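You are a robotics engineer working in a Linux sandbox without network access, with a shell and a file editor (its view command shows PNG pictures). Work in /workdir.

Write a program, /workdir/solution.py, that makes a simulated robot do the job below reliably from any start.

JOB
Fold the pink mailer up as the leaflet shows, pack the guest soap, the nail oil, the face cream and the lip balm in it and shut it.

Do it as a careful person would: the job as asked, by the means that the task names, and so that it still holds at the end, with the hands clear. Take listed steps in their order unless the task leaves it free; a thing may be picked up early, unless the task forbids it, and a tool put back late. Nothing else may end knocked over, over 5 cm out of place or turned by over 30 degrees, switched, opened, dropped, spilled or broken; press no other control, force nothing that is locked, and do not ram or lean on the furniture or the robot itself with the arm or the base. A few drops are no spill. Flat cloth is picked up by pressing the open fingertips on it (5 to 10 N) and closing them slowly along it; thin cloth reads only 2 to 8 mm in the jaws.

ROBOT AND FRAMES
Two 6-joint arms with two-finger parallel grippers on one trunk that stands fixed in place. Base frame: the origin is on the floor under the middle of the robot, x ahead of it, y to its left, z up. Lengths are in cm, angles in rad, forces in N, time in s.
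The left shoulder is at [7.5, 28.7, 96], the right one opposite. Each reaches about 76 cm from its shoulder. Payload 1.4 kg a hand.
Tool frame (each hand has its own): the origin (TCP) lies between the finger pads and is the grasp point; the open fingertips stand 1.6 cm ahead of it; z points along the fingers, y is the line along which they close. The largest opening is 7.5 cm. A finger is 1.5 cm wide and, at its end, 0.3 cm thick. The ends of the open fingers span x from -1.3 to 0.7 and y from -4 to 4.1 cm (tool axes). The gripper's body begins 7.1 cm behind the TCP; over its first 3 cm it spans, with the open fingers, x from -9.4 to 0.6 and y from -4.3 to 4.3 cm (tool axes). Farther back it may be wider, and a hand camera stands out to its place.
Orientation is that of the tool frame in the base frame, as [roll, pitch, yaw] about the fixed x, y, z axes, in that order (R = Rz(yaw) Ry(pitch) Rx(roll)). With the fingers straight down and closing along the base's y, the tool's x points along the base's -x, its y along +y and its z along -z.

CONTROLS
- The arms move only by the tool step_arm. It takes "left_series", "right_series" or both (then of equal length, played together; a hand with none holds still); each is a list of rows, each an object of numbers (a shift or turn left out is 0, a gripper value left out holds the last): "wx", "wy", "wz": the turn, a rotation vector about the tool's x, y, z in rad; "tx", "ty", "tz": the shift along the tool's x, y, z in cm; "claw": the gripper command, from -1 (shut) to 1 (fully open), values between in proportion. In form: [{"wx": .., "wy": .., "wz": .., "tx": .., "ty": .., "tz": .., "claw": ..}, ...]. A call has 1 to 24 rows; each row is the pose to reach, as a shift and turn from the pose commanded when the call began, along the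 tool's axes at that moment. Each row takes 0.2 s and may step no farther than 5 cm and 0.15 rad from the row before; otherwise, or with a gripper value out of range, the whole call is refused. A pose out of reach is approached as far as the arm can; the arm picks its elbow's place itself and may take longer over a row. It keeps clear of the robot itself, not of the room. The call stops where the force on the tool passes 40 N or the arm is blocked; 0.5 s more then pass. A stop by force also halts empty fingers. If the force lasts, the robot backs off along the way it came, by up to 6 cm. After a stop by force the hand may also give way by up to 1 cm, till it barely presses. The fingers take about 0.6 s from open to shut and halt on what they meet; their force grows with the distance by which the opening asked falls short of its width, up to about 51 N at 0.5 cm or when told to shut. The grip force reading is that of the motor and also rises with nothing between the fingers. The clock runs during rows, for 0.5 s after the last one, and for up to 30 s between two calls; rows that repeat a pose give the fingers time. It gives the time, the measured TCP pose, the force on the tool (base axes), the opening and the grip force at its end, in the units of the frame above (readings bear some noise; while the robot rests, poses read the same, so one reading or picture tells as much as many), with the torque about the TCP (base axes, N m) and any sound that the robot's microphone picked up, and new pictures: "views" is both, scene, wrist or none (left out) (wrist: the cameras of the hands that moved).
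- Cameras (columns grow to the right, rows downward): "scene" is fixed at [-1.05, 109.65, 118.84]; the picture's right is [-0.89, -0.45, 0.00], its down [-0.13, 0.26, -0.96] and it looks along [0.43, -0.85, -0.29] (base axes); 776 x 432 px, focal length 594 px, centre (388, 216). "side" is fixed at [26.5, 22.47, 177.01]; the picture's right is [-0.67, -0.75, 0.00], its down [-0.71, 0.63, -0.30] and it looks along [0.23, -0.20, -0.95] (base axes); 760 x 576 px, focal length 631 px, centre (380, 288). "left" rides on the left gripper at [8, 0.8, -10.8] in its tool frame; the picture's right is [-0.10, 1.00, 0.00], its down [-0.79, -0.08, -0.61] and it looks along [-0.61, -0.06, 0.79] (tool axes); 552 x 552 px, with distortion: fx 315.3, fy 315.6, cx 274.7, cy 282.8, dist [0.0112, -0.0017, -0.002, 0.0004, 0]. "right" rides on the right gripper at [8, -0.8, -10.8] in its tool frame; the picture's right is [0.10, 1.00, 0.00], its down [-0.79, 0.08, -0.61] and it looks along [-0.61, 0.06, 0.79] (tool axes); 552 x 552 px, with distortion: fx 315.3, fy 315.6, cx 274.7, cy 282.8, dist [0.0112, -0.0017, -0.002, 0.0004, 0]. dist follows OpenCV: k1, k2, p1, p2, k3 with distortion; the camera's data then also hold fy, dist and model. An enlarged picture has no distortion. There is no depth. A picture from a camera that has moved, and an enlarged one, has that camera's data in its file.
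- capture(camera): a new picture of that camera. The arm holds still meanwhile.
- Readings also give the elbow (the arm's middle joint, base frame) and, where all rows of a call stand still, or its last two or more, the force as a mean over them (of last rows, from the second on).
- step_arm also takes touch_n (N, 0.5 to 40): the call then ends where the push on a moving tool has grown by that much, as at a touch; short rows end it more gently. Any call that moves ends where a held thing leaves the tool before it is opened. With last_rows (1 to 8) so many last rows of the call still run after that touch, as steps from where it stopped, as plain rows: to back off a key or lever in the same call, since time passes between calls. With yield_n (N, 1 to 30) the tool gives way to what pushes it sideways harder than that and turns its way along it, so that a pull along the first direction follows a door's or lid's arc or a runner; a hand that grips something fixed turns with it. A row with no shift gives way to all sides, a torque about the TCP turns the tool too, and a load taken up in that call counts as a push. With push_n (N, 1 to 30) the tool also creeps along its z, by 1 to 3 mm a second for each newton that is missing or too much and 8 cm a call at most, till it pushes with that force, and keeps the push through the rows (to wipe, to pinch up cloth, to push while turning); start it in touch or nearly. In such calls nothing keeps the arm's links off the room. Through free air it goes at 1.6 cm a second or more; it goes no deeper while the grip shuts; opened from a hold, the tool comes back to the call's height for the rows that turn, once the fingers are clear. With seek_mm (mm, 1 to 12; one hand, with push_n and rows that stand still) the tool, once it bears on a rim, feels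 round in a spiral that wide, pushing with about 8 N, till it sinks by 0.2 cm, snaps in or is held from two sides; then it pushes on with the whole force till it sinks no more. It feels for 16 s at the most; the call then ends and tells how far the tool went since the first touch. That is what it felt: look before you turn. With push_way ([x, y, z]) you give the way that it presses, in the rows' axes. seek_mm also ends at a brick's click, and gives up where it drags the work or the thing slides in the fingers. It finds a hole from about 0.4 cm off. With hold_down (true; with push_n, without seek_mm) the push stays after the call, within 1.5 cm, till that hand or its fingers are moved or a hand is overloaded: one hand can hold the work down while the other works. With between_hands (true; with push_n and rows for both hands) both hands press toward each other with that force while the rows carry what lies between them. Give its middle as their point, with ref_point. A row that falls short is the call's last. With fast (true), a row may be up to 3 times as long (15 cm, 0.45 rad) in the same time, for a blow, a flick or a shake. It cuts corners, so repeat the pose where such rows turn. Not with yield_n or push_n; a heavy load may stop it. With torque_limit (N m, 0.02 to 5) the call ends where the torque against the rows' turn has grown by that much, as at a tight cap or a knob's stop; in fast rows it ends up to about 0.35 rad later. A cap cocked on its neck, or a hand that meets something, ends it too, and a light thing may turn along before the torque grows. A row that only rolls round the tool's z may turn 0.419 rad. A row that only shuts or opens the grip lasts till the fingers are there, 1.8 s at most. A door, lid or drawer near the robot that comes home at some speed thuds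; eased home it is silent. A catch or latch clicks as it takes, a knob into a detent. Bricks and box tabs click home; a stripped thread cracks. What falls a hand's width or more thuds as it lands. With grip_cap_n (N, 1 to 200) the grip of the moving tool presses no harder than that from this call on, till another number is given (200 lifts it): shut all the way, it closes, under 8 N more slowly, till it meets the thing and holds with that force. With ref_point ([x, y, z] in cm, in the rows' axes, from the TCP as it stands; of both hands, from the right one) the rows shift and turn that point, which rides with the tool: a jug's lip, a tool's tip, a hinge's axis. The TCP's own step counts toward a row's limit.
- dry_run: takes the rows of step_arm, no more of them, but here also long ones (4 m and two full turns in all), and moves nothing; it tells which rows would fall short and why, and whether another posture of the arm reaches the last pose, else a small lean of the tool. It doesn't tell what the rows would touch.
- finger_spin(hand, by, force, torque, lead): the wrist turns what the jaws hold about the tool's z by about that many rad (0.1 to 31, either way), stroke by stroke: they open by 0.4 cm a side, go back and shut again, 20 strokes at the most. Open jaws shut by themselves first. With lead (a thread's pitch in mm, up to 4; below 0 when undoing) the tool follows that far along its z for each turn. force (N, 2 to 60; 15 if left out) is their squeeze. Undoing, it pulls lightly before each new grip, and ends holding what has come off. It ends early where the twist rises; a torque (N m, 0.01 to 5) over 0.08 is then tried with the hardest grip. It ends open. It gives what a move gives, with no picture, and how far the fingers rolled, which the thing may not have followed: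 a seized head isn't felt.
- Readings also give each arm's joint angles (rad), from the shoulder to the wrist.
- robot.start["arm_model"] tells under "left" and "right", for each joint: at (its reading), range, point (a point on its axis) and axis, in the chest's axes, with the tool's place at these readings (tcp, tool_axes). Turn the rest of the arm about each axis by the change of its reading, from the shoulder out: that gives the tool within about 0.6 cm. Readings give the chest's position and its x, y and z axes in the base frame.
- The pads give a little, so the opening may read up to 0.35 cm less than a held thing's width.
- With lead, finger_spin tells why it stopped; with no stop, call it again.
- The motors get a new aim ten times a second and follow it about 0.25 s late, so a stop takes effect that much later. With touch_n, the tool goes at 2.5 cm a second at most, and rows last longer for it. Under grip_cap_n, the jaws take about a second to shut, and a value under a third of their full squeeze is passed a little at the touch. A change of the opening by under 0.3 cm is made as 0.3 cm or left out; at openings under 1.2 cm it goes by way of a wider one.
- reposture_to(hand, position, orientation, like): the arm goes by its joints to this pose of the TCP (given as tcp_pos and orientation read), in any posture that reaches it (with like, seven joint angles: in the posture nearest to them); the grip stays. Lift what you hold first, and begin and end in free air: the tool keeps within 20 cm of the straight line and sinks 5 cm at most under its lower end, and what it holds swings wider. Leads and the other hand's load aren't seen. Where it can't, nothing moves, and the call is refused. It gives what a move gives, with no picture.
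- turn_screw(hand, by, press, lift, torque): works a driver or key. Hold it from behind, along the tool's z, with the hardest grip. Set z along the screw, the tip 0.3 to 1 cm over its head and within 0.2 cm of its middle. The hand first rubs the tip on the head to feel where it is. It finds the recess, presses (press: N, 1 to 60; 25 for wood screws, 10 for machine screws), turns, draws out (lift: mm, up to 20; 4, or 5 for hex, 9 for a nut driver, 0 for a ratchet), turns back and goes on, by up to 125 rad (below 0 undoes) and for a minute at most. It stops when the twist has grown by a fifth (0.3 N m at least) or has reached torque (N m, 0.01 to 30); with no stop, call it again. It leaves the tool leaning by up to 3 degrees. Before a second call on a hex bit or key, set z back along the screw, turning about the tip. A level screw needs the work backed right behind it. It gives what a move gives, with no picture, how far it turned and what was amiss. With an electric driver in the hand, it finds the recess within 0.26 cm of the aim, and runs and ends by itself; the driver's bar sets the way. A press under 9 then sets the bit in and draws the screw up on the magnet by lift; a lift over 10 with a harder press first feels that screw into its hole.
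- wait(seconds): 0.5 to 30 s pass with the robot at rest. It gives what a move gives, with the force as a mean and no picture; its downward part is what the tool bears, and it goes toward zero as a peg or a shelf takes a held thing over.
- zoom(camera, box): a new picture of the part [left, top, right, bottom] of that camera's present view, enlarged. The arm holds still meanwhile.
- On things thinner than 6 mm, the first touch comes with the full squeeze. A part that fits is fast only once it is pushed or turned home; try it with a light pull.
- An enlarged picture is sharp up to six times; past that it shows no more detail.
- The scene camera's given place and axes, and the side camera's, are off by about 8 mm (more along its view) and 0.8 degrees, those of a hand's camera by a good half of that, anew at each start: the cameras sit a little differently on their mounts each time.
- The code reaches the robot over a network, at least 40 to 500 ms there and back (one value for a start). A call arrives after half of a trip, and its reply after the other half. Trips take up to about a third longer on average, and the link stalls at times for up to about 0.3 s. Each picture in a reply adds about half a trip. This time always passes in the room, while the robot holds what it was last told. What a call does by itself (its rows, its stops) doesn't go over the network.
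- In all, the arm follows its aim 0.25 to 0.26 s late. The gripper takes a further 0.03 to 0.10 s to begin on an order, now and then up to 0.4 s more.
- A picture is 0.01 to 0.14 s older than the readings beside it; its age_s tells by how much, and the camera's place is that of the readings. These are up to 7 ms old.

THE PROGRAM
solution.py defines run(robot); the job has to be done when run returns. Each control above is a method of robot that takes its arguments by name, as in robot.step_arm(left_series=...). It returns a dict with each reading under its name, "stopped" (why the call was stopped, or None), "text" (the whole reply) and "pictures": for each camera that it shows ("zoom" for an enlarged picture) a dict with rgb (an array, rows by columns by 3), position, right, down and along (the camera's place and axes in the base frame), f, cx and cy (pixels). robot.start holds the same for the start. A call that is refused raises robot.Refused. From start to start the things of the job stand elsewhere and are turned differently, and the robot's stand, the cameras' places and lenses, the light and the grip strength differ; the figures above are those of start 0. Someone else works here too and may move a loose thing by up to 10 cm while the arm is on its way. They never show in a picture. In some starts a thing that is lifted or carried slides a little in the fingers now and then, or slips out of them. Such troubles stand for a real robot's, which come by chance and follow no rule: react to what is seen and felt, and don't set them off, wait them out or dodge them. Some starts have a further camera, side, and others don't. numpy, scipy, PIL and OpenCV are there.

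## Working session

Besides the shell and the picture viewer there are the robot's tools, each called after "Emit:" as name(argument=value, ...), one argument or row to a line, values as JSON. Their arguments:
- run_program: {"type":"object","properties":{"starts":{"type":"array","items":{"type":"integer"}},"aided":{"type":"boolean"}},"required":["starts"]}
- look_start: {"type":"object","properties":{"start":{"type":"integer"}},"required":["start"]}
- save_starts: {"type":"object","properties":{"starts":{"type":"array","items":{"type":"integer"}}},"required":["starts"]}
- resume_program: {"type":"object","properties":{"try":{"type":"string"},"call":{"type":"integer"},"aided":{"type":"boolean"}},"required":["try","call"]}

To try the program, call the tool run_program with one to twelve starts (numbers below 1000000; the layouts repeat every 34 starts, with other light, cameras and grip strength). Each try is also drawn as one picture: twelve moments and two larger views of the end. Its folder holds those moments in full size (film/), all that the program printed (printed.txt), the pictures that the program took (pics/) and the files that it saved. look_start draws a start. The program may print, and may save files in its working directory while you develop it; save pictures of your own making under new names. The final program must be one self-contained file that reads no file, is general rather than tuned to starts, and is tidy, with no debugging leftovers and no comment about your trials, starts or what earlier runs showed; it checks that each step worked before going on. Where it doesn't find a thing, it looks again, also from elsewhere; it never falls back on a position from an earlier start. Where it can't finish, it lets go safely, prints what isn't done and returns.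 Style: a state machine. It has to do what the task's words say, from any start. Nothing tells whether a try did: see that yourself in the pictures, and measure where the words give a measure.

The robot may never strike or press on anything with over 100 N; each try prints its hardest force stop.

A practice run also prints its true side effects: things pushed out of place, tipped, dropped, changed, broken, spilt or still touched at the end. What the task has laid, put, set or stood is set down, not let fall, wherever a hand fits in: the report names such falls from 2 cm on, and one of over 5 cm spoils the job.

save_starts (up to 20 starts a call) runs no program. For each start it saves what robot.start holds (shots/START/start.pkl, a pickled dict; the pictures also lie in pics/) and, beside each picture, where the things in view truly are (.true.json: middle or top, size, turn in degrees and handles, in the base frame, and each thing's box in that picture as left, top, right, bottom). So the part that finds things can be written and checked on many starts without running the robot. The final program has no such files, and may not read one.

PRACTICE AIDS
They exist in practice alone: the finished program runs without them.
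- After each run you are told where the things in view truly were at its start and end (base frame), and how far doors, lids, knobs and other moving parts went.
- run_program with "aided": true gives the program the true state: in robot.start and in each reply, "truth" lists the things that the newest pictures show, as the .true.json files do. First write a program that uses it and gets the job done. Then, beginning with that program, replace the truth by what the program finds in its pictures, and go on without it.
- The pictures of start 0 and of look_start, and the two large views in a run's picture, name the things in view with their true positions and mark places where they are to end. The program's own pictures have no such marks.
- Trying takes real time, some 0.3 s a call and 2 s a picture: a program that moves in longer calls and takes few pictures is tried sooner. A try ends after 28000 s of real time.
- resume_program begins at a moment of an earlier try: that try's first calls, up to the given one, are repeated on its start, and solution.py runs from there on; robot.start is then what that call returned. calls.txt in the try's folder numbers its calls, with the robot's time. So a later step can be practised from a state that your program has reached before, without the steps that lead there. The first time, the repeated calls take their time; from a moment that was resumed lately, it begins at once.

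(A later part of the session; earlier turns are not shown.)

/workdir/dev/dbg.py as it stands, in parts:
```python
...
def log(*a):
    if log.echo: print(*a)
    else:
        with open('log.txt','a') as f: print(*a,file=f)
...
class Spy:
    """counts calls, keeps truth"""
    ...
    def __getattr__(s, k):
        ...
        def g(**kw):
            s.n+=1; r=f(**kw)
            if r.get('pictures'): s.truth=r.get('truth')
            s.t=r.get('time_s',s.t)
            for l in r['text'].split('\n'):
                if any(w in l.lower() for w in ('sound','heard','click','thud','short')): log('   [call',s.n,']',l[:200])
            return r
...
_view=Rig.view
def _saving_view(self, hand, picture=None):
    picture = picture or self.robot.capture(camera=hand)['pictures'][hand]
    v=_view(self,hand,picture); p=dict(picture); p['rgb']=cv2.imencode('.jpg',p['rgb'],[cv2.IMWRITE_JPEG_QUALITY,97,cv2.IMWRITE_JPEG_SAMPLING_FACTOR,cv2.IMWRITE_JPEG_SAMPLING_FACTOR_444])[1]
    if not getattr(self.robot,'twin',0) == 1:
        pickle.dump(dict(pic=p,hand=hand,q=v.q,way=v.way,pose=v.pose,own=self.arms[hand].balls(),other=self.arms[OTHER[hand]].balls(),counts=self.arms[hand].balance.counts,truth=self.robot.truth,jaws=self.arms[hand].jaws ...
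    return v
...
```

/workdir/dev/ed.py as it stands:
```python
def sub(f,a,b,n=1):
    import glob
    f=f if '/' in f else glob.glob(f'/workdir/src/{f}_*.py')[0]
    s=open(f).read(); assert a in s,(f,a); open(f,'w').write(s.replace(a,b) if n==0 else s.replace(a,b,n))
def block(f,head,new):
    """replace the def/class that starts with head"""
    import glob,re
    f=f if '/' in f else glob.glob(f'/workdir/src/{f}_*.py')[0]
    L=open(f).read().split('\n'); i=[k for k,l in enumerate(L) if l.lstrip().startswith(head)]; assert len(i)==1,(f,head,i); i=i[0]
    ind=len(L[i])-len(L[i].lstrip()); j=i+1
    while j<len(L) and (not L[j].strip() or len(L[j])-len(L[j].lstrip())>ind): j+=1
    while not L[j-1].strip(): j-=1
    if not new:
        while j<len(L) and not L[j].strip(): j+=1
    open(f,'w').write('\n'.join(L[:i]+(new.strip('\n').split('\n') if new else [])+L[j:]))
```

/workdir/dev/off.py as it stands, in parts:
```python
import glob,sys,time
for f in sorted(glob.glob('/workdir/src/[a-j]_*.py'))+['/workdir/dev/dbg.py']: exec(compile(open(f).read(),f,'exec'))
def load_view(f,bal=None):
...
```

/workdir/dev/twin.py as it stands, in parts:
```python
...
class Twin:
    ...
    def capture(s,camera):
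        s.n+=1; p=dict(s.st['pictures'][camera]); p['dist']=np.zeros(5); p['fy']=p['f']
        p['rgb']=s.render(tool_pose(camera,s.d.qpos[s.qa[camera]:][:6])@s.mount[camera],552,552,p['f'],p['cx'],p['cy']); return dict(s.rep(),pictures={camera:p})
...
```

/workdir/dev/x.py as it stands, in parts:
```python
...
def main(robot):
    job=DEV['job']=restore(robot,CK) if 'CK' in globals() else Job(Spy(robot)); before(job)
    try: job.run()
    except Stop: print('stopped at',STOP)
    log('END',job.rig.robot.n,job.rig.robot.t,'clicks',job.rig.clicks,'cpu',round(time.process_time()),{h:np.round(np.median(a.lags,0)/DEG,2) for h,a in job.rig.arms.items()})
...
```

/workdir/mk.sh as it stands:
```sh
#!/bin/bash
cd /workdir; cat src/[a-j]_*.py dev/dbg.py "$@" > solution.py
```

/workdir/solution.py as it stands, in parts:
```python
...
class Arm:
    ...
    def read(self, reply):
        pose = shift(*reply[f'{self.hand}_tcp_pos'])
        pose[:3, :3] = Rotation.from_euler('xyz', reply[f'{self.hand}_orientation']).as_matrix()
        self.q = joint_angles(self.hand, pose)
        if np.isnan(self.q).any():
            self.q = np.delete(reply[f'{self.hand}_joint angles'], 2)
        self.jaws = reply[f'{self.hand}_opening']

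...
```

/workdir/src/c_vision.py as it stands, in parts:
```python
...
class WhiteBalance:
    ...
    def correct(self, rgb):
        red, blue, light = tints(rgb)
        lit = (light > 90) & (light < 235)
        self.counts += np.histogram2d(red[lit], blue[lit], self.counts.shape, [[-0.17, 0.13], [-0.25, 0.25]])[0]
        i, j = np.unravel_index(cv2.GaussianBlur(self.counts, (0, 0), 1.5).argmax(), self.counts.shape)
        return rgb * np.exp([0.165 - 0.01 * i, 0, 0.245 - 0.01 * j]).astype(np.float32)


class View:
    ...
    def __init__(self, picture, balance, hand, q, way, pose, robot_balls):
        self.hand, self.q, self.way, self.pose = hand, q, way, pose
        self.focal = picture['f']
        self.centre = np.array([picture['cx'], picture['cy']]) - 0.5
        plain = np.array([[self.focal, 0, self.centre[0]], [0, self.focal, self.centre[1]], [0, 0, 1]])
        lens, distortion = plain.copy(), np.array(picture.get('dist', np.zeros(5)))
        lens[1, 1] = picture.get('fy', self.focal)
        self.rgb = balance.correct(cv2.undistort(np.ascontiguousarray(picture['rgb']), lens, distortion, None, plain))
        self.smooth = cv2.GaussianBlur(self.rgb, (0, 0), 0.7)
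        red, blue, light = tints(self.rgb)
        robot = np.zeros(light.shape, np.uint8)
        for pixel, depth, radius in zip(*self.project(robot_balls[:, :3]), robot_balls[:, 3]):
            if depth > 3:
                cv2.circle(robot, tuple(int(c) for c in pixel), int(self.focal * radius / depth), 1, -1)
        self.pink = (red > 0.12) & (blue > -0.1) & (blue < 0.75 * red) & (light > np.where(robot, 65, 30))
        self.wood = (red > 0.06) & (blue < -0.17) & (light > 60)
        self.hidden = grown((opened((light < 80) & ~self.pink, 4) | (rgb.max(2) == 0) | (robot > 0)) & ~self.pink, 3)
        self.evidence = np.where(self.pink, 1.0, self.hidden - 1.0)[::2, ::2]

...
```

```bash
cd /workdir && sed -n 1,135p src/e_rig.py; tail -20 dev/tw.py | cut -c1-220; cat tw.sh
```

```text
# ---------------------------------------------------------------- moving

ROWS = 24  # in one call


class Arm:
    """One arm's model, what it was last told, and points around the thing that it carries (in the tool frame)."""

    def __init__(self, hand, start):
        self.hand = hand
        self.read(start)
        picture = start['pictures'][hand]
        camera = shift(*picture['position'])
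        camera[:3, :3] = Rotation.from_matrix(np.array([picture[k] for k in ('right', 'down', 'along')]).T).as_matrix()
        self.model = ArmModel(hand, inv(tool_pose(hand, self.q)) @ camera)
        self.balance = WhiteBalance()
        self.lags = [np.array([0.25, 0.84, 0.49, 0.55, 0.46, 0.44]) * DEG]
        self.opening, self.load = self.jaws, None
        self.forget_aim()

    def read(self, reply):
        pose = shift(*reply[f'{self.hand}_tcp_pos'])
        pose[:3, :3] = Rotation.from_euler('xyz', reply[f'{self.hand}_orientation']).as_matrix()
        self.q = joint_angles(self.hand, pose)
        if np.isnan(self.q).any():
            self.q = np.delete(reply[f'{self.hand}_joint angles'], 2)
        self.jaws = reply[f'{self.hand}_opening']

    def forget_aim(self):
        self.aim, self.told, self.way, self.adrift = self.q, self.q, np.zeros(6), True

    @property
    def pose(self):
        return self.model.tool(self.q, self.way)

    def loaded_pose(self, force):
        return self.model.tool(self.q - UNREAD_GIVE * yielding(self.hand, self.q, force), self.way)

    def balls(self):
        return arm_balls(self.model, self.q, self.jaws)

    def orders(self, path):
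        """The angles to ask for along a path: each joint is led by as much as its friction holds it back."""
        lead = np.median(self.lags, 0) - self.model.errors[ArmModel.BACKLASH]
        orders = []
        for q in path:
            self.way = np.where(np.abs(q - self.aim) > 2e-4, np.sign(q - self.aim), self.way)
            self.aim = q
            orders.append(np.clip(q + lead * self.way, JOINT_LOW + 0.01, JOINT_HIGH - 0.01))
        return np.array(orders)

    def series(self, rows):
        """The rows (six joint angles and the opening) as the robot takes them."""
        moves = as_six(inv(tool_pose(self.hand, self.told)) @ tool_pose(self.hand, rows[:, :6]))
        self.told, self.opening = rows[-1, :6], rows[-1, 6]
        return [dict(zip(('tx', 'ty', 'tz', 'wx', 'wy', 'wz', 'claw'), map(float, row)))
                for row in np.c_[moves, np.clip(2 * rows[:, 6] / WIDE - 1, -1, 1)]]


def strides(poses):
    """The shift and the turn from each pose to the next."""
    six = as_six(inv(poses[:-1]) @ poses[1:])
    return np.linalg.norm(six[:, :3], axis=1), np.linalg.norm(six[:, 3:], axis=1)


def subdivided(rows, counts):
    """The rows after the first, with each step cut into so many equal ones."""
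    return np.concatenate([np.linspace(a, b, int(n) + 1)[1:] for a, b, n in zip(rows[:-1], rows[1:], counts)])


class Rig:
    """Moves the arms along true poses and takes views."""

    def __init__(self, robot):
        self.robot = robot
        self.arms = {hand: Arm(hand, robot.start) for hand in SIDE}
        self.room = Room()
        self.random = np.random.default_rng(0)
        self.reply = robot.start
        self.clicks = 0

    def note(self, reply):
        self.reply = reply
        self.clicks += sum(line.count('click') for line in reply['text'].splitlines() if line.startswith('heard'))
        for arm in self.arms.values():
            arm.read(reply)

    def view(self, hand):
        arm = self.arms[hand]
        picture = self.robot.capture(camera=hand)['pictures'][hand]
        balls = np.r_[np.c_[arm.balls(), BALL_RADII + 0.35][BEHIND_TIP < 10],
                      np.c_[self.arms[OTHER[hand]].balls(), BALL_RADII + 0.5]]
        return View(picture, arm.balance, hand, arm.q, arm.way, arm.model.camera(arm.q, arm.way), balls)

    def wait(self, seconds):
        self.note(self.robot.wait(seconds=float(seconds)))

    def play(self, paths):
        """Runs paths of rows (six joint angles and the opening), one for each hand that moves."""
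        length, orders = max(len(path) for path in paths.values()), {}
        for hand, path in paths.items():
            path = np.asarray(path)[np.minimum(np.arange(length), len(path) - 1)]
            if joint_room(path[:, :6]).min() < -0.03:
                raise Trouble(f'the {hand} arm cannot reach')
            orders[hand] = np.c_[self.arms[hand].orders(path[:, :6]), path[:, 6]]
        orders = {hand: orders.get(hand, np.tile([*arm.told, arm.opening], (length, 1)))
                  for hand, arm in self.arms.items()}
        while any(len(rows) for rows in orders.values()):
            orders = self.step(orders)

    def step(self, orders):
        """Makes one call out of the first of these orders and returns those that are left."""
        orders = {hand: np.r_[[[*self.arms[hand].told, self.arms[hand].opening]], rows]
                  for hand, rows in orders.items()}
        far, turned = np.max([strides(tool_pose(hand, rows[:, :6])) for hand, rows in orders.items()], 0)
        counts = np.ceil(np.maximum(far / 4.6, turned / 0.14) + 1e-6)
        orders = {hand: np.r_[rows[:1], subdivided(rows, counts)] for hand, rows in orders.items()}
        series = {f'{hand}_series': self.arms[hand].series(rows[1:ROWS + 1]) for hand, rows in orders.items()}
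        self.note(self.robot.step_arm(**series))
        done = self.rows_done(orders)
        return {hand: rows[done + 1:] for hand, rows in orders.items()}

    def rows_done(self, orders):
        """How many rows the last call has run; if it ended early, what the arms are told now is worked out."""
        short = re.search(r'(\w+) hand out of reach.*?row (\d+).*?short by ([\d.]+) cm', self.reply['text'])
        lost_touch = re.search(r'row (\d+).*held thing left', self.reply['stopped'] or '')
        if lost_touch:
            for arm in self.arms.values():
                arm.told, arm.adrift = arm.q, True
            return int(lost_touch[1]) - 1
        if not short and not self.reply['stopped']:
            return ROWS
        if "robot's body" in self.reply['text']:
# run the current solution.py (a resume program) on the twin: python dev/tw.py LAYOUT
exec(compile(open('/workdir/solution.py').read(),'/workdir/solution.py','exec')); import sys,os,glob; exec(open('/workdir/dev/twin.py').read()); log.echo=True; os.chdir('/tmp')
tw=Twin(int(sys.argv[1])); _r=restore; Spy.twin=1
def restore(robot,txt):
    job=_r(robot,txt); DEV['off']=np.eye(4); b=job.bench
    for k,(h,a) in enumerate(b.rig.arms.items()):
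        q=joint_angles(h,a.model.tool(a.aim)) if b.holder!=h else PARKED[h]; a.model.errors[:]=0; tw.d.qpos[tw.qa[h]:][:6]=tw.d.ctrl[8*k:][:6]=a.q=a.aim=a.told=q; tw.cmd[h]=tool_pose(h,q)
    b.holder=None; tw.put(b.mailer); b.rig.note(tw.wait(.5)); return job
try: main(tw)
finally: tw.film and tw.save(4,20)
#!/bin/bash
cd /workdir; timeout 550 python dev/tw.py ${1:-18} 2>&1 | grep -v "  fit" | sed 's/[lr][fb]e=[0-9]* //g; s/[lr][oti]=[0-9]* //g; s/front=9[01] //; s/back=\(89\|90\) //' | cut -c1-200
```

```bash
cd /workdir && python - <<'EOF'
exec(open('/workdir/dev/ed.py').read())
sub('/workdir/dev/dbg.py',"if r.get('pictures'): s.truth=r.get('truth')","if r.get('pictures'): s.truth=r.get('truth'); s.pics=r['pictures']")
sub('/workdir/dev/dbg.py',"""def _saving_view(self, hand, picture=None):
    picture = picture or self.robot.capture(camera=hand)['pictures'][hand]
    v=_view(self,hand,picture); p=dict(picture);""","""def _saving_view(self, hand):
    v=_view(self,hand); p=dict(self.robot.pics[hand]);""")
EOF
./mk.sh dev/x.py; cat > /tmp/full.py <<'EOF'
exec(compile(open('/workdir/solution.py').read(),'/workdir/solution.py','exec')); import sys,os,glob; exec(open('/workdir/dev/twin.py').read()); log.echo=True; os.chdir('/tmp')
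tw=Twin(5); Spy.twin=1; STOP='raise_front'
main(tw)
EOF
timeout 560 python /tmp/full.py 2>&1 | grep -v "^      \." | cut -c1-200 | tail -30
```

```text
    try: job.run()
         ~~~~~~~^^
  File "/workdir/solution.py", line 2702, in run
    following, trouble = state(), None
                         ~~~~~^^
  File "/workdir/solution.py", line 2804, in <lambda>
    old=getattr(cls,name); g=lambda s,*a,**k: f(old,s,*a,**k); g.__name__=name; setattr(cls,name,g)
                                              ~^^^^^^^^^^^^^^
  File "/workdir/solution.py", line 2878, in _
    try: r=old(job)
           ~~~^^^^^
  File "/workdir/solution.py", line 2614, in survey
    self.bench = Bench(self.rig, Survey(self.rig).carry_out())
                                 ~~~~~~^^^^^^^^^^
  File "/workdir/solution.py", line 2518, in __init__
    self.views = [rig.view('right')]
                  ~~~~~~~~^^^^^^^^^
  File "/workdir/solution.py", line 2804, in <lambda>
    old=getattr(cls,name); g=lambda s,*a,**k: f(old,s,*a,**k); g.__name__=name; setattr(cls,name,g)
                                              ~^^^^^^^^^^^^^^
  File "/workdir/solution.py", line 2813, in _
    v=old(s,*a); DEV['truths'].append(s.robot.truth or []); DEV['views']=DEV.get('views',[])[-1:]+[v]; return v
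  File "/workdir/solution.py", line 2734, in _saving_view
    v=_view(self,hand); p=dict(self.robot.pics[hand]); p['rgb']=cv2.imencode('.jpg',p['rgb'],[cv2.IMWRITE_JPEG_QUALITY,97,cv2.IMWRITE_JPEG_SAMPLING_FACTOR,cv2.IMWRITE_JPEG_SAMPLING_FACTOR_444])[1]
  File "/workdir/solution.py", line 1038, in view
    return View(picture, arm.balance, hand, arm.q, arm.way, arm.model.camera(arm.q, arm.way), balls)
  File "/workdir/solution.py", line 445, in __init__
    self.hidden = grown((opened((light < 80) & ~self.pink, 4) | (rgb.max(2) == 0) | (robot > 0)) & ~self.pink, 3)
                                                                 ^^^
NameError: name 'rgb' is not defined. Did you mean: 'self.rgb'?
```

```bash
cd /workdir && python - <<'EOF'
exec(open('/workdir/dev/ed.py').read())
sub('/workdir/src/c_vision.py',"""        self.rgb = balance.correct(cv2.undistort(np.ascontiguousarray(picture['rgb']), lens, distortion, None, plain))
""","""        rgb = cv2.undistort(np.ascontiguousarray(picture['rgb']), lens, distortion, None, plain)
        self.rgb = balance.correct(rgb)
""")
EOF
cat > dev/lint.py <<'EOF'
# undefined globals, unused locals / globals / attributes in the final build
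import glob,dis,builtins,ast,re,collections
src=''.join(open(f).read() for f in sorted(glob.glob('/workdir/src/[a-j]_*.py'))); code=compile(src,'s','exec'); g={'__name__':'builtins'}; exec(code,g)
def walk(c):
    yield c
    for k in c.co_consts:
        if hasattr(k,'co_code'): yield from walk(k)
for c in walk(code):
    ins=list(dis.get_instructions(c))
    for i in ins:
        if i.opname=='LOAD_GLOBAL' and i.argval not in g and not hasattr(builtins,i.argval): print('undefined',i.argval,'in',c.co_name)
tree=ast.parse(src)
for f in ast.walk(tree):
    if isinstance(f,ast.FunctionDef):
        st={n.id for n in ast.walk(f) if isinstance(n,ast.Name) and isinstance(n.ctx,ast.Store)}|{a.arg for a in f.args.args}
        ld={n.id for n in ast.walk(f) if isinstance(n,ast.Name) and isinstance(n.ctx,ast.Load)}
        u=st-ld-{'_','self'}
        if u: print('unused in',f.name,u)
words=collections.Counter(re.findall(r'\w+',src))
names={n.name for n in ast.walk(tree) if isinstance(n,(ast.FunctionDef,ast.ClassDef))}|set(g)|{n.attr for n in ast.walk(tree) if isinstance(n,ast.Attribute) and isinstance(n.ctx,ast.Store)}
print('used once:',[n for n in names if words[n]==1])
print('long',[i+1 for i,l in enumerate(src.split('\n')) if len(l)>120])
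EOF
python dev/lint.py; ./mk.sh dev/x.py; timeout 560 python /tmp/full.py 2>&1 | grep -v "^      \." | cut -c1-200 | tail -30
```

```text
used once: ['__getitem__', '__name__']
long []
SURVEY 63 true [] [] est (48.50 15.60 -52.1) views 20 / 26 spots 0 edge 27.8 board [ 48. -26.  74.]
-- turning_page
   plan left -0.09 [-8.1,-5.0,0.4] up[-1,0,10] cam[0,-10,0] hold [10.9,-5.5,0.7] up[6,-4,7] cam[6,-4,-7] call 63
     confirm 66 r (0.04 0.06 0.1) agree 1543>1547 sh0.81 true None
TROUBLE 70 the left hand has lost the card
  LOOK 75 146s n2 sh0.97 cpu6 (48.48 15.61 -52.1)  front=35 
       err None 
-- raising_front 130 5
   plan left -0.03 [-9.2,-5.8,3.4] up[-5,0,9] cam[0,-10,0] hold [7.3,-4.8,0.7] up[0,-6,8] cam[0,-8,-6] call 75
     confirm 77 r (0.12 0.02 0.1) agree 1883>1890 sh0.89 true None
  LOOK 92 177s n2 sh0.85 cpu5 (48.52 15.59 -52.1)  front=70 
       err None 
-- turning_page
   plan left -0.05 [-6.7,-5.5,2.8] up[-3,0,9] cam[0,-10,0] hold [9.4,-6.8,0.7] up[7,-3,7] cam[7,-2,-7] call 92
     confirm 95 r (0.05 -0.06 -0.2) agree 1564>1561 sh0.77 true None
  LOOK 111 226s n2 sh0.90 cpu5 (48.51 15.62 -52.0)  front=71 back=35 
       err None 
stopped at raise_front
END 111 226.000000000351 clicks 0 cpu 62 {'left': array([0.15, 0.78, 0.49, 0.54, 0.46, 0.36]), 'right': array([0.11, 0.72, 0.49, 0.53, 0.46, 0.29])}
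```

Emit:
run_program(
  starts=[39,40,41,42,43,45,56],
  aided=true,
)

```text
start 39: the program ran to its end; ended at 1881 s after 648 calls; force stops 0; side effects: none; picture: runs/075_start39/film.png
truly, at the start (base frame, cm): pink mailer middle [48.5, 15.6, 74.1], turned -142.0 degrees; guest soap middle [42.3, -21.0, 75.6], turned -36.0 degrees; pink mailer inside top [48.8, 15.3, 74.3], turned -142.0 degrees; nail oil middle [43.2, -34.0, 75.8], turned -36.0 degrees; face cream middle [49.3, -26.1, 75.9], turned -36.0 degrees; lip balm middle [36.2, -28.9, 75.4], turned -36.0 degrees; pink mailer right front ear middle [34.3, 15.2, 74.1], turned to -0.0 degrees (shut 90.0, open 0.0); pink mailer right wall top middle [36.2, 6.1, 74.1], turned to 0.0 degrees (shut 90.0, open 0.0); pink mailer right inner wall middle [33.7, 4.2, 74.1], turned to 0.0 degrees (shut 90.0, open 0.0); pink mailer right outer wall middle [38.8, 8.1, 74.1], turned to -0.0 degrees (shut 90.0, open 0.0); pink mailer right back ear middle [44.6, 1.9, 74.1], turned to 0.0 degrees (shut 90.0, open 0.0); pink mailer front wall middle [43.3, 22.3, 74.1], turned to 0.0 degrees (shut 90.0, open 0.0); pink mailer back wall middle [53.7, 8.8, 74.1], turned to -0.0 degrees (shut 90.0, open 0.0); pink mailer right lid wing middle [50.7, -4.2, 74.1], turned to 0.0 degrees (shut 90.0, open 0.0); pink mailer lid middle [58.9, 2.2, 74.1], turned to -0.0 degrees (shut 90.0, open 0.0); pink mailer left front ear middle [52.4, 29.3, 74.1], turned to -0.0 degrees (shut 90.0, open 0.0)
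truly, at the end (base frame, cm): pink mailer middle [38.9, 3.8, 74.1], turned -66.0 degrees; guest soap middle [40.9, 4.7, 75.3], turned -60.0 degrees; nail oil middle [37.1, 2.9, 75.5], turned -67.0 degrees; face cream middle [37.5, 8.9, 75.6], turned -4.0 degrees; lip balm middle [42.0, -0.2, 75.1], turned 4.0 degrees; gift goods board middle [42.8, -27.5, 74.3], turned -36.0 degrees; pink mailer right wall top middle [42.6, -4.4, 79.9], turned to 92.7 degrees (shut 90.0, open 0.0); pink mailer right front ear middle [39.6, -5.7, 77.0], turned to 89.5 degrees (shut 90.0, open 0.0); pink mailer left wall top middle [35.2, 12.1, 79.9], turned to 92.7 degrees (shut 90.0, open 0.0); pink mailer right outer wall middle [42.7, -4.7, 77.1], turned to 89.5 degrees (shut 90.0, open 0.0); pink mailer right lid wing middle [42.3, -3.7, 77.6], turned to 88.9 degrees (shut 90.0, open 0.0); pink mailer right inner wall middle [42.4, -4.1, 77.1], turned to 86.6 degrees (shut 90.0, open 0.0)
truly, parts that move: pink mailer right front ear turns from 90 (shut) to 0 (open) degrees: -0 at the start, -6.1 to 146 on the way, 89.5 at the end; pink mailer right wall top turns from 90 (shut) to 0 (open) degrees: 0 at the start, -0.1 to 98.6 on the way, 92.7 at the end; pink mailer right inner wall turns from 90 (shut) to 0 (open) degrees: 0 at the start, 0 to 108.9 on the way, 86.6 at the end; pink mailer right outer wall turns from 90 (shut) to 0 (open) degrees: -0 at the start, -0 to 90.5 on the way, 89.5 at the end; pink mailer right back ear turns from 90 (shut) to 0 (open) degrees: 0 at the start, -0.6 to 139.8 on the way, 89.5 at the end; pink mailer front wall turns from 90 (shut) to 0 (open) degrees: 0 at the start, -0.8 to 137.7 on the way, 89.2 at the end; pink mailer back wall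 turns from 90 (shut) to 0 (open) degrees: -0 at the start, -0 to 91.3 on the way, 91.3 at the end; pink mailer right lid wing turns from 90 (shut) to 0 (open) degrees: 0 at the start, 0 to 147.1 on the way, 88.9 at the end
The mailer is folded, packed and shut.

start 40: the program ran to its end; ended at 1732 s after 562 calls; force stops 0; side effects: none; picture: runs/075_start40/film.png
truly, at the start (base frame, cm): pink mailer middle [39.2, 12.3, 74.1], turned -55.0 degrees; guest soap middle [56.7, -29.3, 75.6], turned -110.0 degrees; pink mailer inside top [39.5, 12.5, 74.3], turned -55.0 degrees; nail oil middle [44.4, -33.9, 75.8], turned -110.0 degrees; face cream middle [53.8, -37.5, 75.9], turned -110.0 degrees; lip balm middle [47.4, -25.7, 75.4], turned -110.0 degrees; pink mailer front wall middle [32.2, 7.4, 74.1], turned to 0.0 degrees (shut 90.0, open 0.0); pink mailer left front ear middle [25.7, 16.8, 74.1], turned to -0.0 degrees (shut 90.0, open 0.0); pink mailer right front ear middle [38.9, -1.9, 74.1], turned to -0.0 degrees (shut 90.0, open 0.0); pink mailer left outer wall middle [32.2, 22.3, 74.1], turned to -0.0 degrees (shut 90.0, open 0.0); pink mailer left wall top middle [30.3, 24.9, 74.1], turned to 0.0 degrees (shut 90.0, open 0.0); pink mailer right outer wall middle [46.3, 2.3, 74.1], turned to -0.0 degrees (shut 90.0, open 0.0); pink mailer left inner wall middle [28.5, 27.5, 74.1], turned to 0.0 degrees (shut 90.0, open 0.0); pink mailer right wall top middle [48.1, -0.4, 74.1], turned to 0.0 degrees (shut 90.0, open 0.0); pink mailer back wall middle [46.2, 17.2, 74.1], turned to -0.0 degrees (shut 90.0, open 0.0); pink mailer left back ear middle [39.5, 26.5, 74.1], turned to 0.0 degrees (shut 90.0, open 0.0)
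truly, at the end (base frame, cm): pink mailer middle [36.0, 6.6, 74.1], turned -71.0 degrees; guest soap middle [37.5, 7.2, 75.3], turned -69.0 degrees; pink mailer inside top [36.4, 6.7, 74.3], turned -71.0 degrees; nail oil middle [34.3, 6.1, 75.5], turned -72.0 degrees; face cream middle [34.7, 11.8, 75.6], turned -93.0 degrees; lip balm middle [38.4, 2.4, 75.1], turned 66.0 degrees; gift goods board middle [50.5, -31.6, 74.3], turned -110.0 degrees; pink mailer left wall top middle [33.1, 15.1, 79.9], turned to 92.8 degrees (shut 90.0, open 0.0); pink mailer left outer wall middle [33.0, 15.4, 77.1], turned to 89.5 degrees (shut 90.0, open 0.0); pink mailer left back ear middle [36.0, 16.1, 76.9], turned to 89.5 degrees (shut 90.0, open 0.0); pink mailer right wall top middle [38.9, -2.0, 79.9], turned to 92.7 degrees (shut 90.0, open 0.0); pink mailer left lid wing middle [33.4, 14.4, 77.6], turned to 89.3 degrees (shut 90.0, open 0.0); pink mailer left inner wall middle [33.2, 14.8, 77.1], turned to 86.5 degrees (shut 90.0, open 0.0); pink mailer left front ear middle [30.1, 14.1, 77.0], turned to 89.5 degrees (shut 90.0, open 0.0); pink mailer right front ear middle [35.9, -3.0, 77.0], turned to 89.5 degrees (shut 90.0, open 0.0); pink mailer right outer wall middle [39.0, -2.3, 77.1], turned to 89.5 degrees (shut 90.0, open 0.0)
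truly, parts that move: pink mailer front wall turns from 90 (shut) to 0 (open) degrees: 0 at the start, -1.5 to 134.9 on the way, 89.2 at the end; pink mailer left front ear turns from 90 (shut) to 0 (open) degrees: -0 at the start, -1.3 to 146.1 on the way, 89.5 at the end; pink mailer right front ear turns from 90 (shut) to 0 (open) degrees: -0 at the start, -1.3 to 144.9 on the way, 89.5 at the end; pink mailer left outer wall turns from 90 (shut) to 0 (open) degrees: -0 at the start, -0 to 90.5 on the way, 89.5 at the end; pink mailer left wall top turns from 90 (shut) to 0 (open) degrees: 0 at the start, 0 to 98 on the way, 92.8 at the end; pink mailer right outer wall turns from 90 (shut) to 0 (open) degrees: -0 at the start, -0 to 90.4 on the way, 89.5 at the end; pink mailer left inner wall turns from 90 (shut) to 0 (open) degrees: 0 at the start, 0 to 122.5 on the way, 86.5 at the end; pink mailer right wall top turns from 90 (shut) to 0 (open) degrees: 0 at the start, -0.1 to 98.9 on the way, 92.7 at the end
The mailer is folded, packed and shut.

start 41: the program did not end by itself; ended at 1674 s after 559 calls; force stops 0; side effects: none; picture: runs/075_start41/film.png
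truly, at the start (base frame, cm): pink mailer middle [45.3, 10.2, 74.1], turned -49.0 degrees; guest soap middle [54.6, -28.1, 75.6], turned -134.0 degrees; pink mailer inside top [45.6, 10.4, 74.3], turned -49.0 degrees; nail oil middle [41.6, -27.2, 75.8], turned -134.0 degrees; face cream middle [48.5, -34.4, 75.9], turned -134.0 degrees; lip balm middle [47.6, -21.0, 75.4], turned -134.0 degrees; pink mailer left front ear middle [31.4, 13.2, 74.1], turned to -0.0 degrees (shut 90.0, open 0.0); pink mailer front wall middle [38.9, 4.5, 74.1], turned to 0.0 degrees (shut 90.0, open 0.0); pink mailer left outer wall middle [37.2, 19.4, 74.1], turned to -0.0 degrees (shut 90.0, open 0.0); pink mailer left wall top middle [35.1, 21.8, 74.1], turned to 0.0 degrees (shut 90.0, open 0.0); pink mailer left inner wall middle [33.0, 24.2, 74.1], turned to 0.0 degrees (shut 90.0, open 0.0); pink mailer right front ear middle [46.6, -4.0, 74.1], turned to -0.0 degrees (shut 90.0, open 0.0); gift goods board middle [48.1, -27.7, 74.3], turned -134.0 degrees; pink mailer left back ear middle [44.0, 24.4, 74.1], turned to 0.0 degrees (shut 90.0, open 0.0); pink mailer right outer wall middle [53.4, 1.0, 74.1], turned to -0.0 degrees (shut 90.0, open 0.0); pink mailer back wall middle [51.7, 15.8, 74.1], turned to -0.0 degrees (shut 90.0, open 0.0)
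truly, at the end (base frame, cm): pink mailer middle [35.3, 8.7, 74.1], turned -85.0 degrees; guest soap middle [36.7, 8.7, 75.3], turned -86.0 degrees; pink mailer inside top [35.7, 8.7, 74.3], turned -85.0 degrees; nail oil middle [33.4, 8.4, 75.5], turned -87.0 degrees; face cream middle [35.2, 13.9, 75.6], turned -58.0 degrees; lip balm middle [36.4, 3.8, 75.1], turned 47.0 degrees; pink mailer tuck flap middle [37.2, 8.9, 92.1], turned to 52.6 degrees (shut 90.0, open 0.0); pink mailer right lid wing middle [40.3, -1.1, 85.4], turned to 19.4 degrees (shut 90.0, open 0.0); pink mailer left lid wing middle [37.3, 17.1, 85.2], turned to 89.9 degrees (shut 90.0, open 0.0); pink mailer right wall top middle [36.1, -0.3, 79.9], turned to 93.5 degrees (shut 90.0, open 0.0); pink mailer lid middle [40.2, 9.1, 85.4], turned to 6.9 degrees (shut 90.0, open 0.0); pink mailer left wall top middle [34.6, 17.7, 79.9], turned to 94.4 degrees (shut 90.0, open 0.0); pink mailer right front ear middle [33.0, -0.5, 76.9], turned to 89.5 degrees (shut 90.0, open 0.0); pink mailer right outer wall middle [36.1, -0.6, 77.1], turned to 89.5 degrees (shut 90.0, open 0.0); pink mailer right inner wall middle [36.1, 0.1, 77.1], turned to 85.8 degrees (shut 90.0, open 0.0); pink mailer right back ear middle [39.2, 0.0, 76.9], turned to 89.5 degrees (shut 90.0, open 0.0)
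truly, parts that move: pink mailer left front ear turns from 90 (shut) to 0 (open) degrees: -0 at the start, -1.8 to 143.4 on the way, 89.5 at the end; pink mailer front wall turns from 90 (shut) to 0 (open) degrees: 0 at the start, -2.1 to 135.8 on the way, 91 at the end; pink mailer left outer wall turns from 90 (shut) to 0 (open) degrees: -0 at the start, -0 to 90.4 on the way, 89.6 at the end; pink mailer left wall top turns from 90 (shut) to 0 (open) degrees: 0 at the start, -0.2 to 98.4 on the way, 94.4 at the end; pink mailer left inner wall turns from 90 (shut) to 0 (open) degrees: 0 at the start, 0 to 103.3 on the way, 84.9 at the end; pink mailer right front ear turns from 90 (shut) to 0 (open) degrees: -0 at the start, -1.7 to 145.6 on the way, 89.5 at the end; pink mailer left back ear turns from 90 (shut) to 0 (open) degrees: 0 at the start, -0.4 to 138.7 on the way, 89.5 at the end; pink mailer right outer wall turns from 90 (shut) to 0 (open) degrees: -0 at the start, -0 to 90.5 on the way, 89.5 at the end

start 42: the program ran to its end; ended at 1833 s after 597 calls; force stops 0; side effects: none; picture: runs/075_start42/film.png
truly, at the start (base frame, cm): pink mailer middle [48.7, 15.2, 74.1], turned -16.0 degrees; guest soap middle [60.9, -20.1, 75.6], turned -123.0 degrees; pink mailer inside top [48.8, 15.6, 74.3], turned -16.0 degrees; nail oil middle [47.9, -21.7, 75.8], turned -123.0 degrees; face cream middle [56.1, -27.4, 75.9], turned -123.0 degrees; lip balm middle [52.7, -14.4, 75.4], turned -123.0 degrees; pink mailer left front ear middle [35.3, 10.4, 74.1], turned to -0.0 degrees (shut 90.0, open 0.0); pink mailer left wall top middle [33.9, 19.6, 74.1], turned to 0.0 degrees (shut 90.0, open 0.0); pink mailer left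 inner wall middle [30.8, 20.5, 74.1], turned to 0.0 degrees (shut 90.0, open 0.0); pink mailer left outer wall middle [37.0, 18.7, 74.1], turned to -0.0 degrees (shut 90.0, open 0.0); pink mailer front wall middle [46.3, 7.0, 74.1], turned to 0.0 degrees (shut 90.0, open 0.0); pink mailer left back ear middle [40.1, 26.5, 74.1], turned to 0.0 degrees (shut 90.0, open 0.0); pink mailer back wall middle [51.1, 23.4, 74.1], turned to -0.0 degrees (shut 90.0, open 0.0); pink mailer left lid wing middle [43.6, 34.5, 74.1], turned to 0.0 degrees (shut 90.0, open 0.0); pink mailer right front ear middle [57.4, 3.9, 74.1], turned to -0.0 degrees (shut 90.0, open 0.0); pink mailer right outer wall middle [60.5, 11.7, 74.1], turned to -0.0 degrees (shut 90.0, open 0.0)
truly, at the end (base frame, cm): pink mailer middle [39.0, 5.4, 74.1], turned -59.0 degrees; guest soap middle [40.5, 5.9, 75.3], turned -60.0 degrees; pink mailer inside top [39.3, 5.6, 74.3], turned -59.0 degrees; nail oil middle [37.2, 4.1, 75.5], turned -60.0 degrees; face cream middle [42.2, 1.0, 75.6], turned 71.0 degrees; lip balm middle [37.1, 10.3, 75.1], turned -115.0 degrees; pink mailer left wall top middle [34.4, 13.1, 79.9], turned to 92.8 degrees (shut 90.0, open 0.0); gift goods board middle [54.4, -20.9, 74.3], turned -123.0 degrees; pink mailer right front ear middle [40.9, -4.0, 77.0], turned to 89.5 degrees (shut 90.0, open 0.0); pink mailer right wall top middle [43.6, -2.3, 79.9], turned to 92.7 degrees (shut 90.0, open 0.0); pink mailer left back ear middle [37.0, 14.7, 76.9], turned to 89.5 degrees (shut 90.0, open 0.0); pink mailer left outer wall middle [34.2, 13.4, 77.1], turned to 89.5 degrees (shut 90.0, open 0.0)
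truly, parts that move: pink mailer left front ear turns from 90 (shut) to 0 (open) degrees: -0 at the start, -1.9 to 142.3 on the way, 89.5 at the end; pink mailer left wall top turns from 90 (shut) to 0 (open) degrees: 0 at the start, 0 to 98 on the way, 92.8 at the end; pink mailer left inner wall turns from 90 (shut) to 0 (open) degrees: 0 at the start, 0 to 119.9 on the way, 86.5 at the end; pink mailer left outer wall turns from 90 (shut) to 0 (open) degrees: -0 at the start, -0 to 90.4 on the way, 89.5 at the end; pink mailer front wall turns from 90 (shut) to 0 (open) degrees: 0 at the start, -1 to 135.9 on the way, 89.2 at the end; pink mailer left back ear turns from 90 (shut) to 0 (open) degrees: 0 at the start, -1.2 to 137.9 on the way, 89.5 at the end; pink mailer back wall turns from 90 (shut) to 0 (open) degrees: -0 at the start, -0 to 91.3 on the way, 91.3 at the end; pink mailer left lid wing turns from 90 (shut) to 0 (open) degrees: 0 at the start, 0 to 149.4 on the way, 88.9 at the end
The mailer is folded, packed and shut.

start 43: the program ran to its end; ended at 2126 s after 693 calls; force stops 0; side effects: none; picture: runs/075_start43/film.png
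truly, at the start (base frame, cm): pink mailer middle [41.1, 20.5, 74.1], turned -91.0 degrees; guest soap middle [58.4, -25.8, 75.6], turned 163.0 degrees; pink mailer inside top [41.5, 20.5, 74.3], turned -91.0 degrees; nail oil middle [53.4, -13.7, 75.8], turned 163.0 degrees; face cream middle [50.1, -23.2, 75.9], turned 163.0 degrees; lip balm middle [61.7, -16.3, 75.4], turned 163.0 degrees; pink mailer right front ear middle [32.5, 9.1, 74.1], turned to -0.0 degrees (shut 90.0, open 0.0); pink mailer right outer wall middle [40.9, 8.2, 74.1], turned to -0.0 degrees (shut 90.0, open 0.0); pink mailer front wall middle [32.6, 20.6, 74.1], turned to 0.0 degrees (shut 90.0, open 0.0); pink mailer right wall top middle [40.9, 5.0, 74.1], turned to 0.0 degrees (shut 90.0, open 0.0); pink mailer right inner wall middle [40.9, 1.8, 74.1], turned to 0.0 degrees (shut 90.0, open 0.0); pink mailer right back ear middle [49.4, 8.9, 74.1], turned to 0.0 degrees (shut 90.0, open 0.0); pink mailer back wall middle [49.7, 20.3, 74.1], turned to -0.0 degrees (shut 90.0, open 0.0); pink mailer left front ear middle [32.9, 32.1, 74.1], turned to -0.0 degrees (shut 90.0, open 0.0); pink mailer left outer wall middle [41.3, 32.7, 74.1], turned to -0.0 degrees (shut 90.0, open 0.0); pink mailer right lid wing middle [58.0, 9.9, 74.1], turned to 0.0 degrees (shut 90.0, open 0.0)
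truly, at the end (base frame, cm): pink mailer middle [35.6, 1.6, 74.1], turned -67.0 degrees; guest soap middle [37.7, 2.1, 75.3], turned 114.0 degrees; nail oil middle [34.0, 0.6, 75.5], turned 114.0 degrees; face cream middle [35.6, 8.5, 75.6], turned -158.0 degrees; lip balm middle [38.4, -3.3, 75.1], turned -96.0 degrees; pink mailer right wall top middle [39.1, -6.7, 79.9], turned to 93.8 degrees (shut 90.0, open 0.0); pink mailer right outer wall middle [39.3, -7.0, 77.1], turned to 89.5 degrees (shut 90.0, open 0.0); pink mailer right lid wing middle [38.9, -6.0, 77.6], turned to 88.9 degrees (shut 90.0, open 0.0); pink mailer right inner wall middle [39.0, -6.3, 77.1], turned to 85.5 degrees (shut 90.0, open 0.0); pink mailer right back ear middle [42.0, -5.5, 76.9], turned to 89.5 degrees (shut 90.0, open 0.0); gift goods board middle [55.9, -19.7, 74.3], turned 163.0 degrees
truly, parts that move: pink mailer right front ear turns from 90 (shut) to 0 (open) degrees: -0 at the start, -0.9 to 148.6 on the way, 89.5 at the end; pink mailer right outer wall turns from 90 (shut) to 0 (open) degrees: -0 at the start, -0 to 90.5 on the way, 89.5 at the end; pink mailer front wall turns from 90 (shut) to 0 (open) degrees: 0 at the start, -2.5 to 134.7 on the way, 89.2 at the end; pink mailer right wall top turns from 90 (shut) to 0 (open) degrees: 0 at the start, 0 to 95 on the way, 93.8 at the end; pink mailer right inner wall turns from 90 (shut) to 0 (open) degrees: 0 at the start, -0.1 to 123 on the way, 85.5 at the end; pink mailer right back ear turns from 90 (shut) to 0 (open) degrees: 0 at the start, -1.7 to 138.6 on the way, 89.5 at the end; pink mailer back wall turns from 90 (shut) to 0 (open) degrees: -0 at the start, -0 to 91.3 on the way, 91.2 at the end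; pink mailer left front ear turns from 90 (shut) to 0 (open) degrees: -0 at the start, -0.9 to 139.8 on the way, 89.5 at the end
The mailer is folded, packed and shut.

start 45: the program ran to its end; ended at 1772 s after 566 calls; force stops 0; side effects: none; picture: runs/075_start45/film.png
truly, at the start (base frame, cm): pink mailer middle [49.3, 16.5, 74.1], turned -82.0 degrees; guest soap middle [48.6, -25.7, 75.6], turned -115.0 degrees; pink mailer inside top [49.7, 16.5, 74.3], turned -82.0 degrees; nail oil middle [35.9, -29.1, 75.8], turned -115.0 degrees; face cream middle [44.9, -33.6, 75.9], turned -115.0 degrees; lip balm middle [39.6, -21.3, 75.4], turned -115.0 degrees; pink mailer right front ear middle [42.6, 3.9, 74.1], turned to -0.0 degrees (shut 90.0, open 0.0); pink mailer front wall middle [40.9, 15.3, 74.1], turned to 0.0 degrees (shut 90.0, open 0.0); gift goods board middle [42.3, -27.4, 74.3], turned -115.0 degrees; pink mailer right outer wall middle [51.0, 4.4, 74.1], turned to -0.0 degrees (shut 90.0, open 0.0); pink mailer right wall top middle [51.5, 1.2, 74.1], turned to 0.0 degrees (shut 90.0, open 0.0); pink mailer right inner wall middle [52.0, -2.0, 74.1], turned to 0.0 degrees (shut 90.0, open 0.0); pink mailer left front ear middle [39.3, 26.6, 74.1], turned to -0.0 degrees (shut 90.0, open 0.0); pink mailer left outer wall middle [47.6, 28.6, 74.1], turned to -0.0 degrees (shut 90.0, open 0.0); pink mailer right back ear middle [59.3, 6.3, 74.1], turned to 0.0 degrees (shut 90.0, open 0.0); pink mailer back wall middle [57.8, 17.7, 74.1], turned to -0.0 degrees (shut 90.0, open 0.0)
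truly, at the end (base frame, cm): pink mailer middle [44.7, 1.0, 74.1], turned -29.0 degrees; guest soap middle [45.5, 2.4, 75.3], turned -27.0 degrees; pink mailer inside top [44.9, 1.3, 74.3], turned -29.0 degrees; nail oil middle [43.9, -0.8, 75.5], turned -30.0 degrees; face cream middle [49.8, -0.5, 75.6], turned -33.0 degrees; lip balm middle [40.7, 4.4, 75.1], turned 20.0 degrees; gift goods board middle [42.3, -27.4, 74.3], turned -115.0 degrees; pink mailer front wall middle [41.9, -4.0, 77.0], turned to 89.3 degrees (shut 90.0, open 0.0)
truly, parts that move: pink mailer right front ear turns from 90 (shut) to 0 (open) degrees: -0 at the start, -5.2 to 146.1 on the way, 89.5 at the end; pink mailer front wall turns from 90 (shut) to 0 (open) degrees: 0 at the start, -2.5 to 138.4 on the way, 89.3 at the end; pink mailer right outer wall turns from 90 (shut) to 0 (open) degrees: -0 at the start, -1.2 to 90.5 on the way, 89.5 at the end; pink mailer right wall top turns from 90 (shut) to 0 (open) degrees: 0 at the start, -1.5 to 98 on the way, 92.8 at the end; pink mailer right inner wall turns from 90 (shut) to 0 (open) degrees: 0 at the start, -1.5 to 121.2 on the way, 86.5 at the end; pink mailer left front ear turns from 90 (shut) to 0 (open) degrees: -0 at the start, -5.2 to 141.6 on the way, 89.5 at the end; pink mailer left outer wall turns from 90 (shut) to 0 (open) degrees: -0 at the start, -0.1 to 90.4 on the way, 89.5 at the end; pink mailer right back ear turns from 90 (shut) to 0 (open) degrees: 0 at the start, -1.9 to 142.8 on the way, 89.5 at the end
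The mailer is folded, packed and shut.

start 56: the program ran to its end; ended at 1931 s after 639 calls; force stops 0; side effects: none; picture: runs/075_start56/film.png
truly, at the start (base frame, cm): pink mailer middle [47.2, 32.9, 74.1], turned -180.0 degrees; guest soap middle [48.6, -6.3, 75.6], turned -81.0 degrees; pink mailer inside top [47.2, 32.5, 74.3], turned -180.0 degrees; nail oil middle [40.0, -16.1, 75.8], turned -81.0 degrees; face cream middle [49.9, -14.8, 75.9], turned -81.0 degrees; lip balm middle [38.7, -7.5, 75.4], turned -81.0 degrees; pink mailer right back ear middle [35.7, 24.4, 74.1], turned to 0.0 degrees (shut 90.0, open 0.0); pink mailer right lid wing middle [36.9, 15.8, 74.1], turned to 0.0 degrees (shut 90.0, open 0.0); pink mailer right inner wall middle [28.5, 32.9, 74.1], turned to 0.0 degrees (shut 90.0, open 0.0); pink mailer right wall top middle [31.7, 32.9, 74.1], turned to 0.0 degrees (shut 90.0, open 0.0); pink mailer right outer wall middle [34.9, 32.9, 74.1], turned to -0.0 degrees (shut 90.0, open 0.0); pink mailer lid middle [47.2, 15.9, 74.1], turned to -0.0 degrees (shut 90.0, open 0.0); pink mailer back wall middle [47.2, 24.3, 74.1], turned to -0.0 degrees (shut 90.0, open 0.0); pink mailer tuck flap middle [47.2, 7.9, 74.1], turned to -0.0 degrees (shut 90.0, open 0.0); pink mailer right front ear middle [35.7, 41.3, 74.1], turned to -0.0 degrees (shut 90.0, open 0.0); pink mailer front wall middle [47.2, 41.4, 74.1], turned to 0.0 degrees (shut 90.0, open 0.0)
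truly, at the end (base frame, cm): pink mailer middle [41.6, 13.0, 74.1], turned -38.0 degrees; guest soap middle [41.0, 12.2, 75.3], turned -39.0 degrees; nail oil middle [43.6, 15.3, 75.5], turned -37.0 degrees; face cream middle [46.4, 10.8, 75.6], turned 19.0 degrees; lip balm middle [40.3, 18.7, 75.1], turned -132.0 degrees; pink mailer left wall top middle [34.5, 18.5, 79.9], turned to 93.3 degrees (shut 90.0, open 0.0); pink mailer left back ear middle [36.4, 21.0, 76.9], turned to 89.5 degrees (shut 90.0, open 0.0); pink mailer left outer wall middle [34.2, 18.7, 77.1], turned to 89.5 degrees (shut 90.0, open 0.0); pink mailer left lid wing middle [35.3, 18.0, 77.6], turned to 94.1 degrees (shut 90.0, open 0.0); pink mailer left inner wall middle [34.8, 18.3, 77.1], turned to 86.0 degrees (shut 90.0, open 0.0); gift goods board middle [44.3, -11.2, 74.3], turned -81.0 degrees; pink mailer left front ear middle [32.6, 16.0, 76.9], turned to 89.5 degrees (shut 90.0, open 0.0)
truly, parts that move: pink mailer right back ear turns from 90 (shut) to 0 (open) degrees: 0 at the start, -2.5 to 140.7 on the way, 89.5 at the end; pink mailer right lid wing turns from 90 (shut) to 0 (open) degrees: 0 at the start, 0 to 157.3 on the way, 93.2 at the end; pink mailer right inner wall turns from 90 (shut) to 0 (open) degrees: 0 at the start, -0.2 to 110.2 on the way, 86.6 at the end; pink mailer right wall top turns from 90 (shut) to 0 (open) degrees: 0 at the start, -0.1 to 98.1 on the way, 92.7 at the end; pink mailer right outer wall turns from 90 (shut) to 0 (open) degrees: -0 at the start, -0 to 90.5 on the way, 89.5 at the end; pink mailer lid turns from 90 (shut) to 0 (open) degrees: -0 at the start, -3.9 to 91.5 on the way, 91.5 at the end; pink mailer back wall turns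 from 90 (shut) to 0 (open) degrees: -0 at the start, -0 to 91.3 on the way, 90.9 at the end; pink mailer tuck flap turns from 90 (shut) to 0 (open) degrees: -0 at the start, -0 to 130.2 on the way, 88 at the end
The mailer is folded, packed and shut.
```

```bash
cd /workdir; cat runs/075_start41/printed.txt | tail -5; tail -12 runs/075_start41/log.txt | cut -c1-220; tail -3 runs/075_start41/calls.txt | cut -c1-200; cat /sys/fs/cgroup/memory.events /sys/fs/cgroup/memory.max /sys/fs/cgroup/memory.peak 2>/dev/null; dmesg 2>/dev/null | tail -5; free -m; for s in 39 40 42 43 45 56; do tail -1 runs/075_start$s/log.txt | cut -c1-60; grep -c TROUBLE runs/075_start$s/log.txt; done
```

```text
      . 546 l err [-0.7  0.1 -0.3] F [ -0.    1.2 -12.2] jaw 0.24 
      . 548 r err [-0.5  0.1 -0.3] F [-0.6  0.5  0.2] jaw 0.0 
      . 549 r err [-0.  -0.  -0.2] F [-2.4  0.1  0. ] jaw 0.0 
      . 550 r err [ 0.8 -0.   0.5] F [-2.8  0.4 -0.3] jaw 0.0 
      . 551 r err [ 2.1 -0.4  0.8] F [-3.9  1.3 -0.7] jaw 0.0 
      . 552 r err [ 3.7 -1.1  1.1] F [-5.5  2.8 -1.1] jaw 0.0 
      . 553 r err [ 4.3 -1.9  1.3] F [-3.8  6.6 -2.2] jaw 0.0 
TROUBLE 553 the right hand has lost the card
      . 555 l err [-0.1  0.1 -0.2] F [0.  0.3 0.3] jaw 3.54 
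  LOOK 559 1674s n2 sh0.96 cpu2 (34.16 8.79 5.3)  lid=9 tuck=52 lw=90 rw=21 
       err (0.25 -0.01 0.4) 
-- folding_wing right 155 8
557 1673.9 s step_arm
558 1674.0 s capture
559 1674.1 s capture
               total        used        free      shared  buff/cache   available
Mem:            3984         367        3468          13         391        3617
Swap:              0           0           0
END 648 1880.9 clicks 4 cpu 269 {'left': array([0.23, 0.6 , 
0
END 562 1732.2 clicks 4 cpu 254 {'left': array([0.24, 0.76, 
2
END 597 1833.0 clicks 4 cpu 264 {'left': array([0.29, 0.7 , 
0
END 693 2125.7 clicks 4 cpu 462 {'left': array([0.22, 0.65, 
4
END 566 1772.1 clicks 4 cpu 251 {'left': array([0.29, 0.74, 
1
END 639 1931.2 clicks 4 cpu 326 {'left': array([0.15, 0.61, 
0
```

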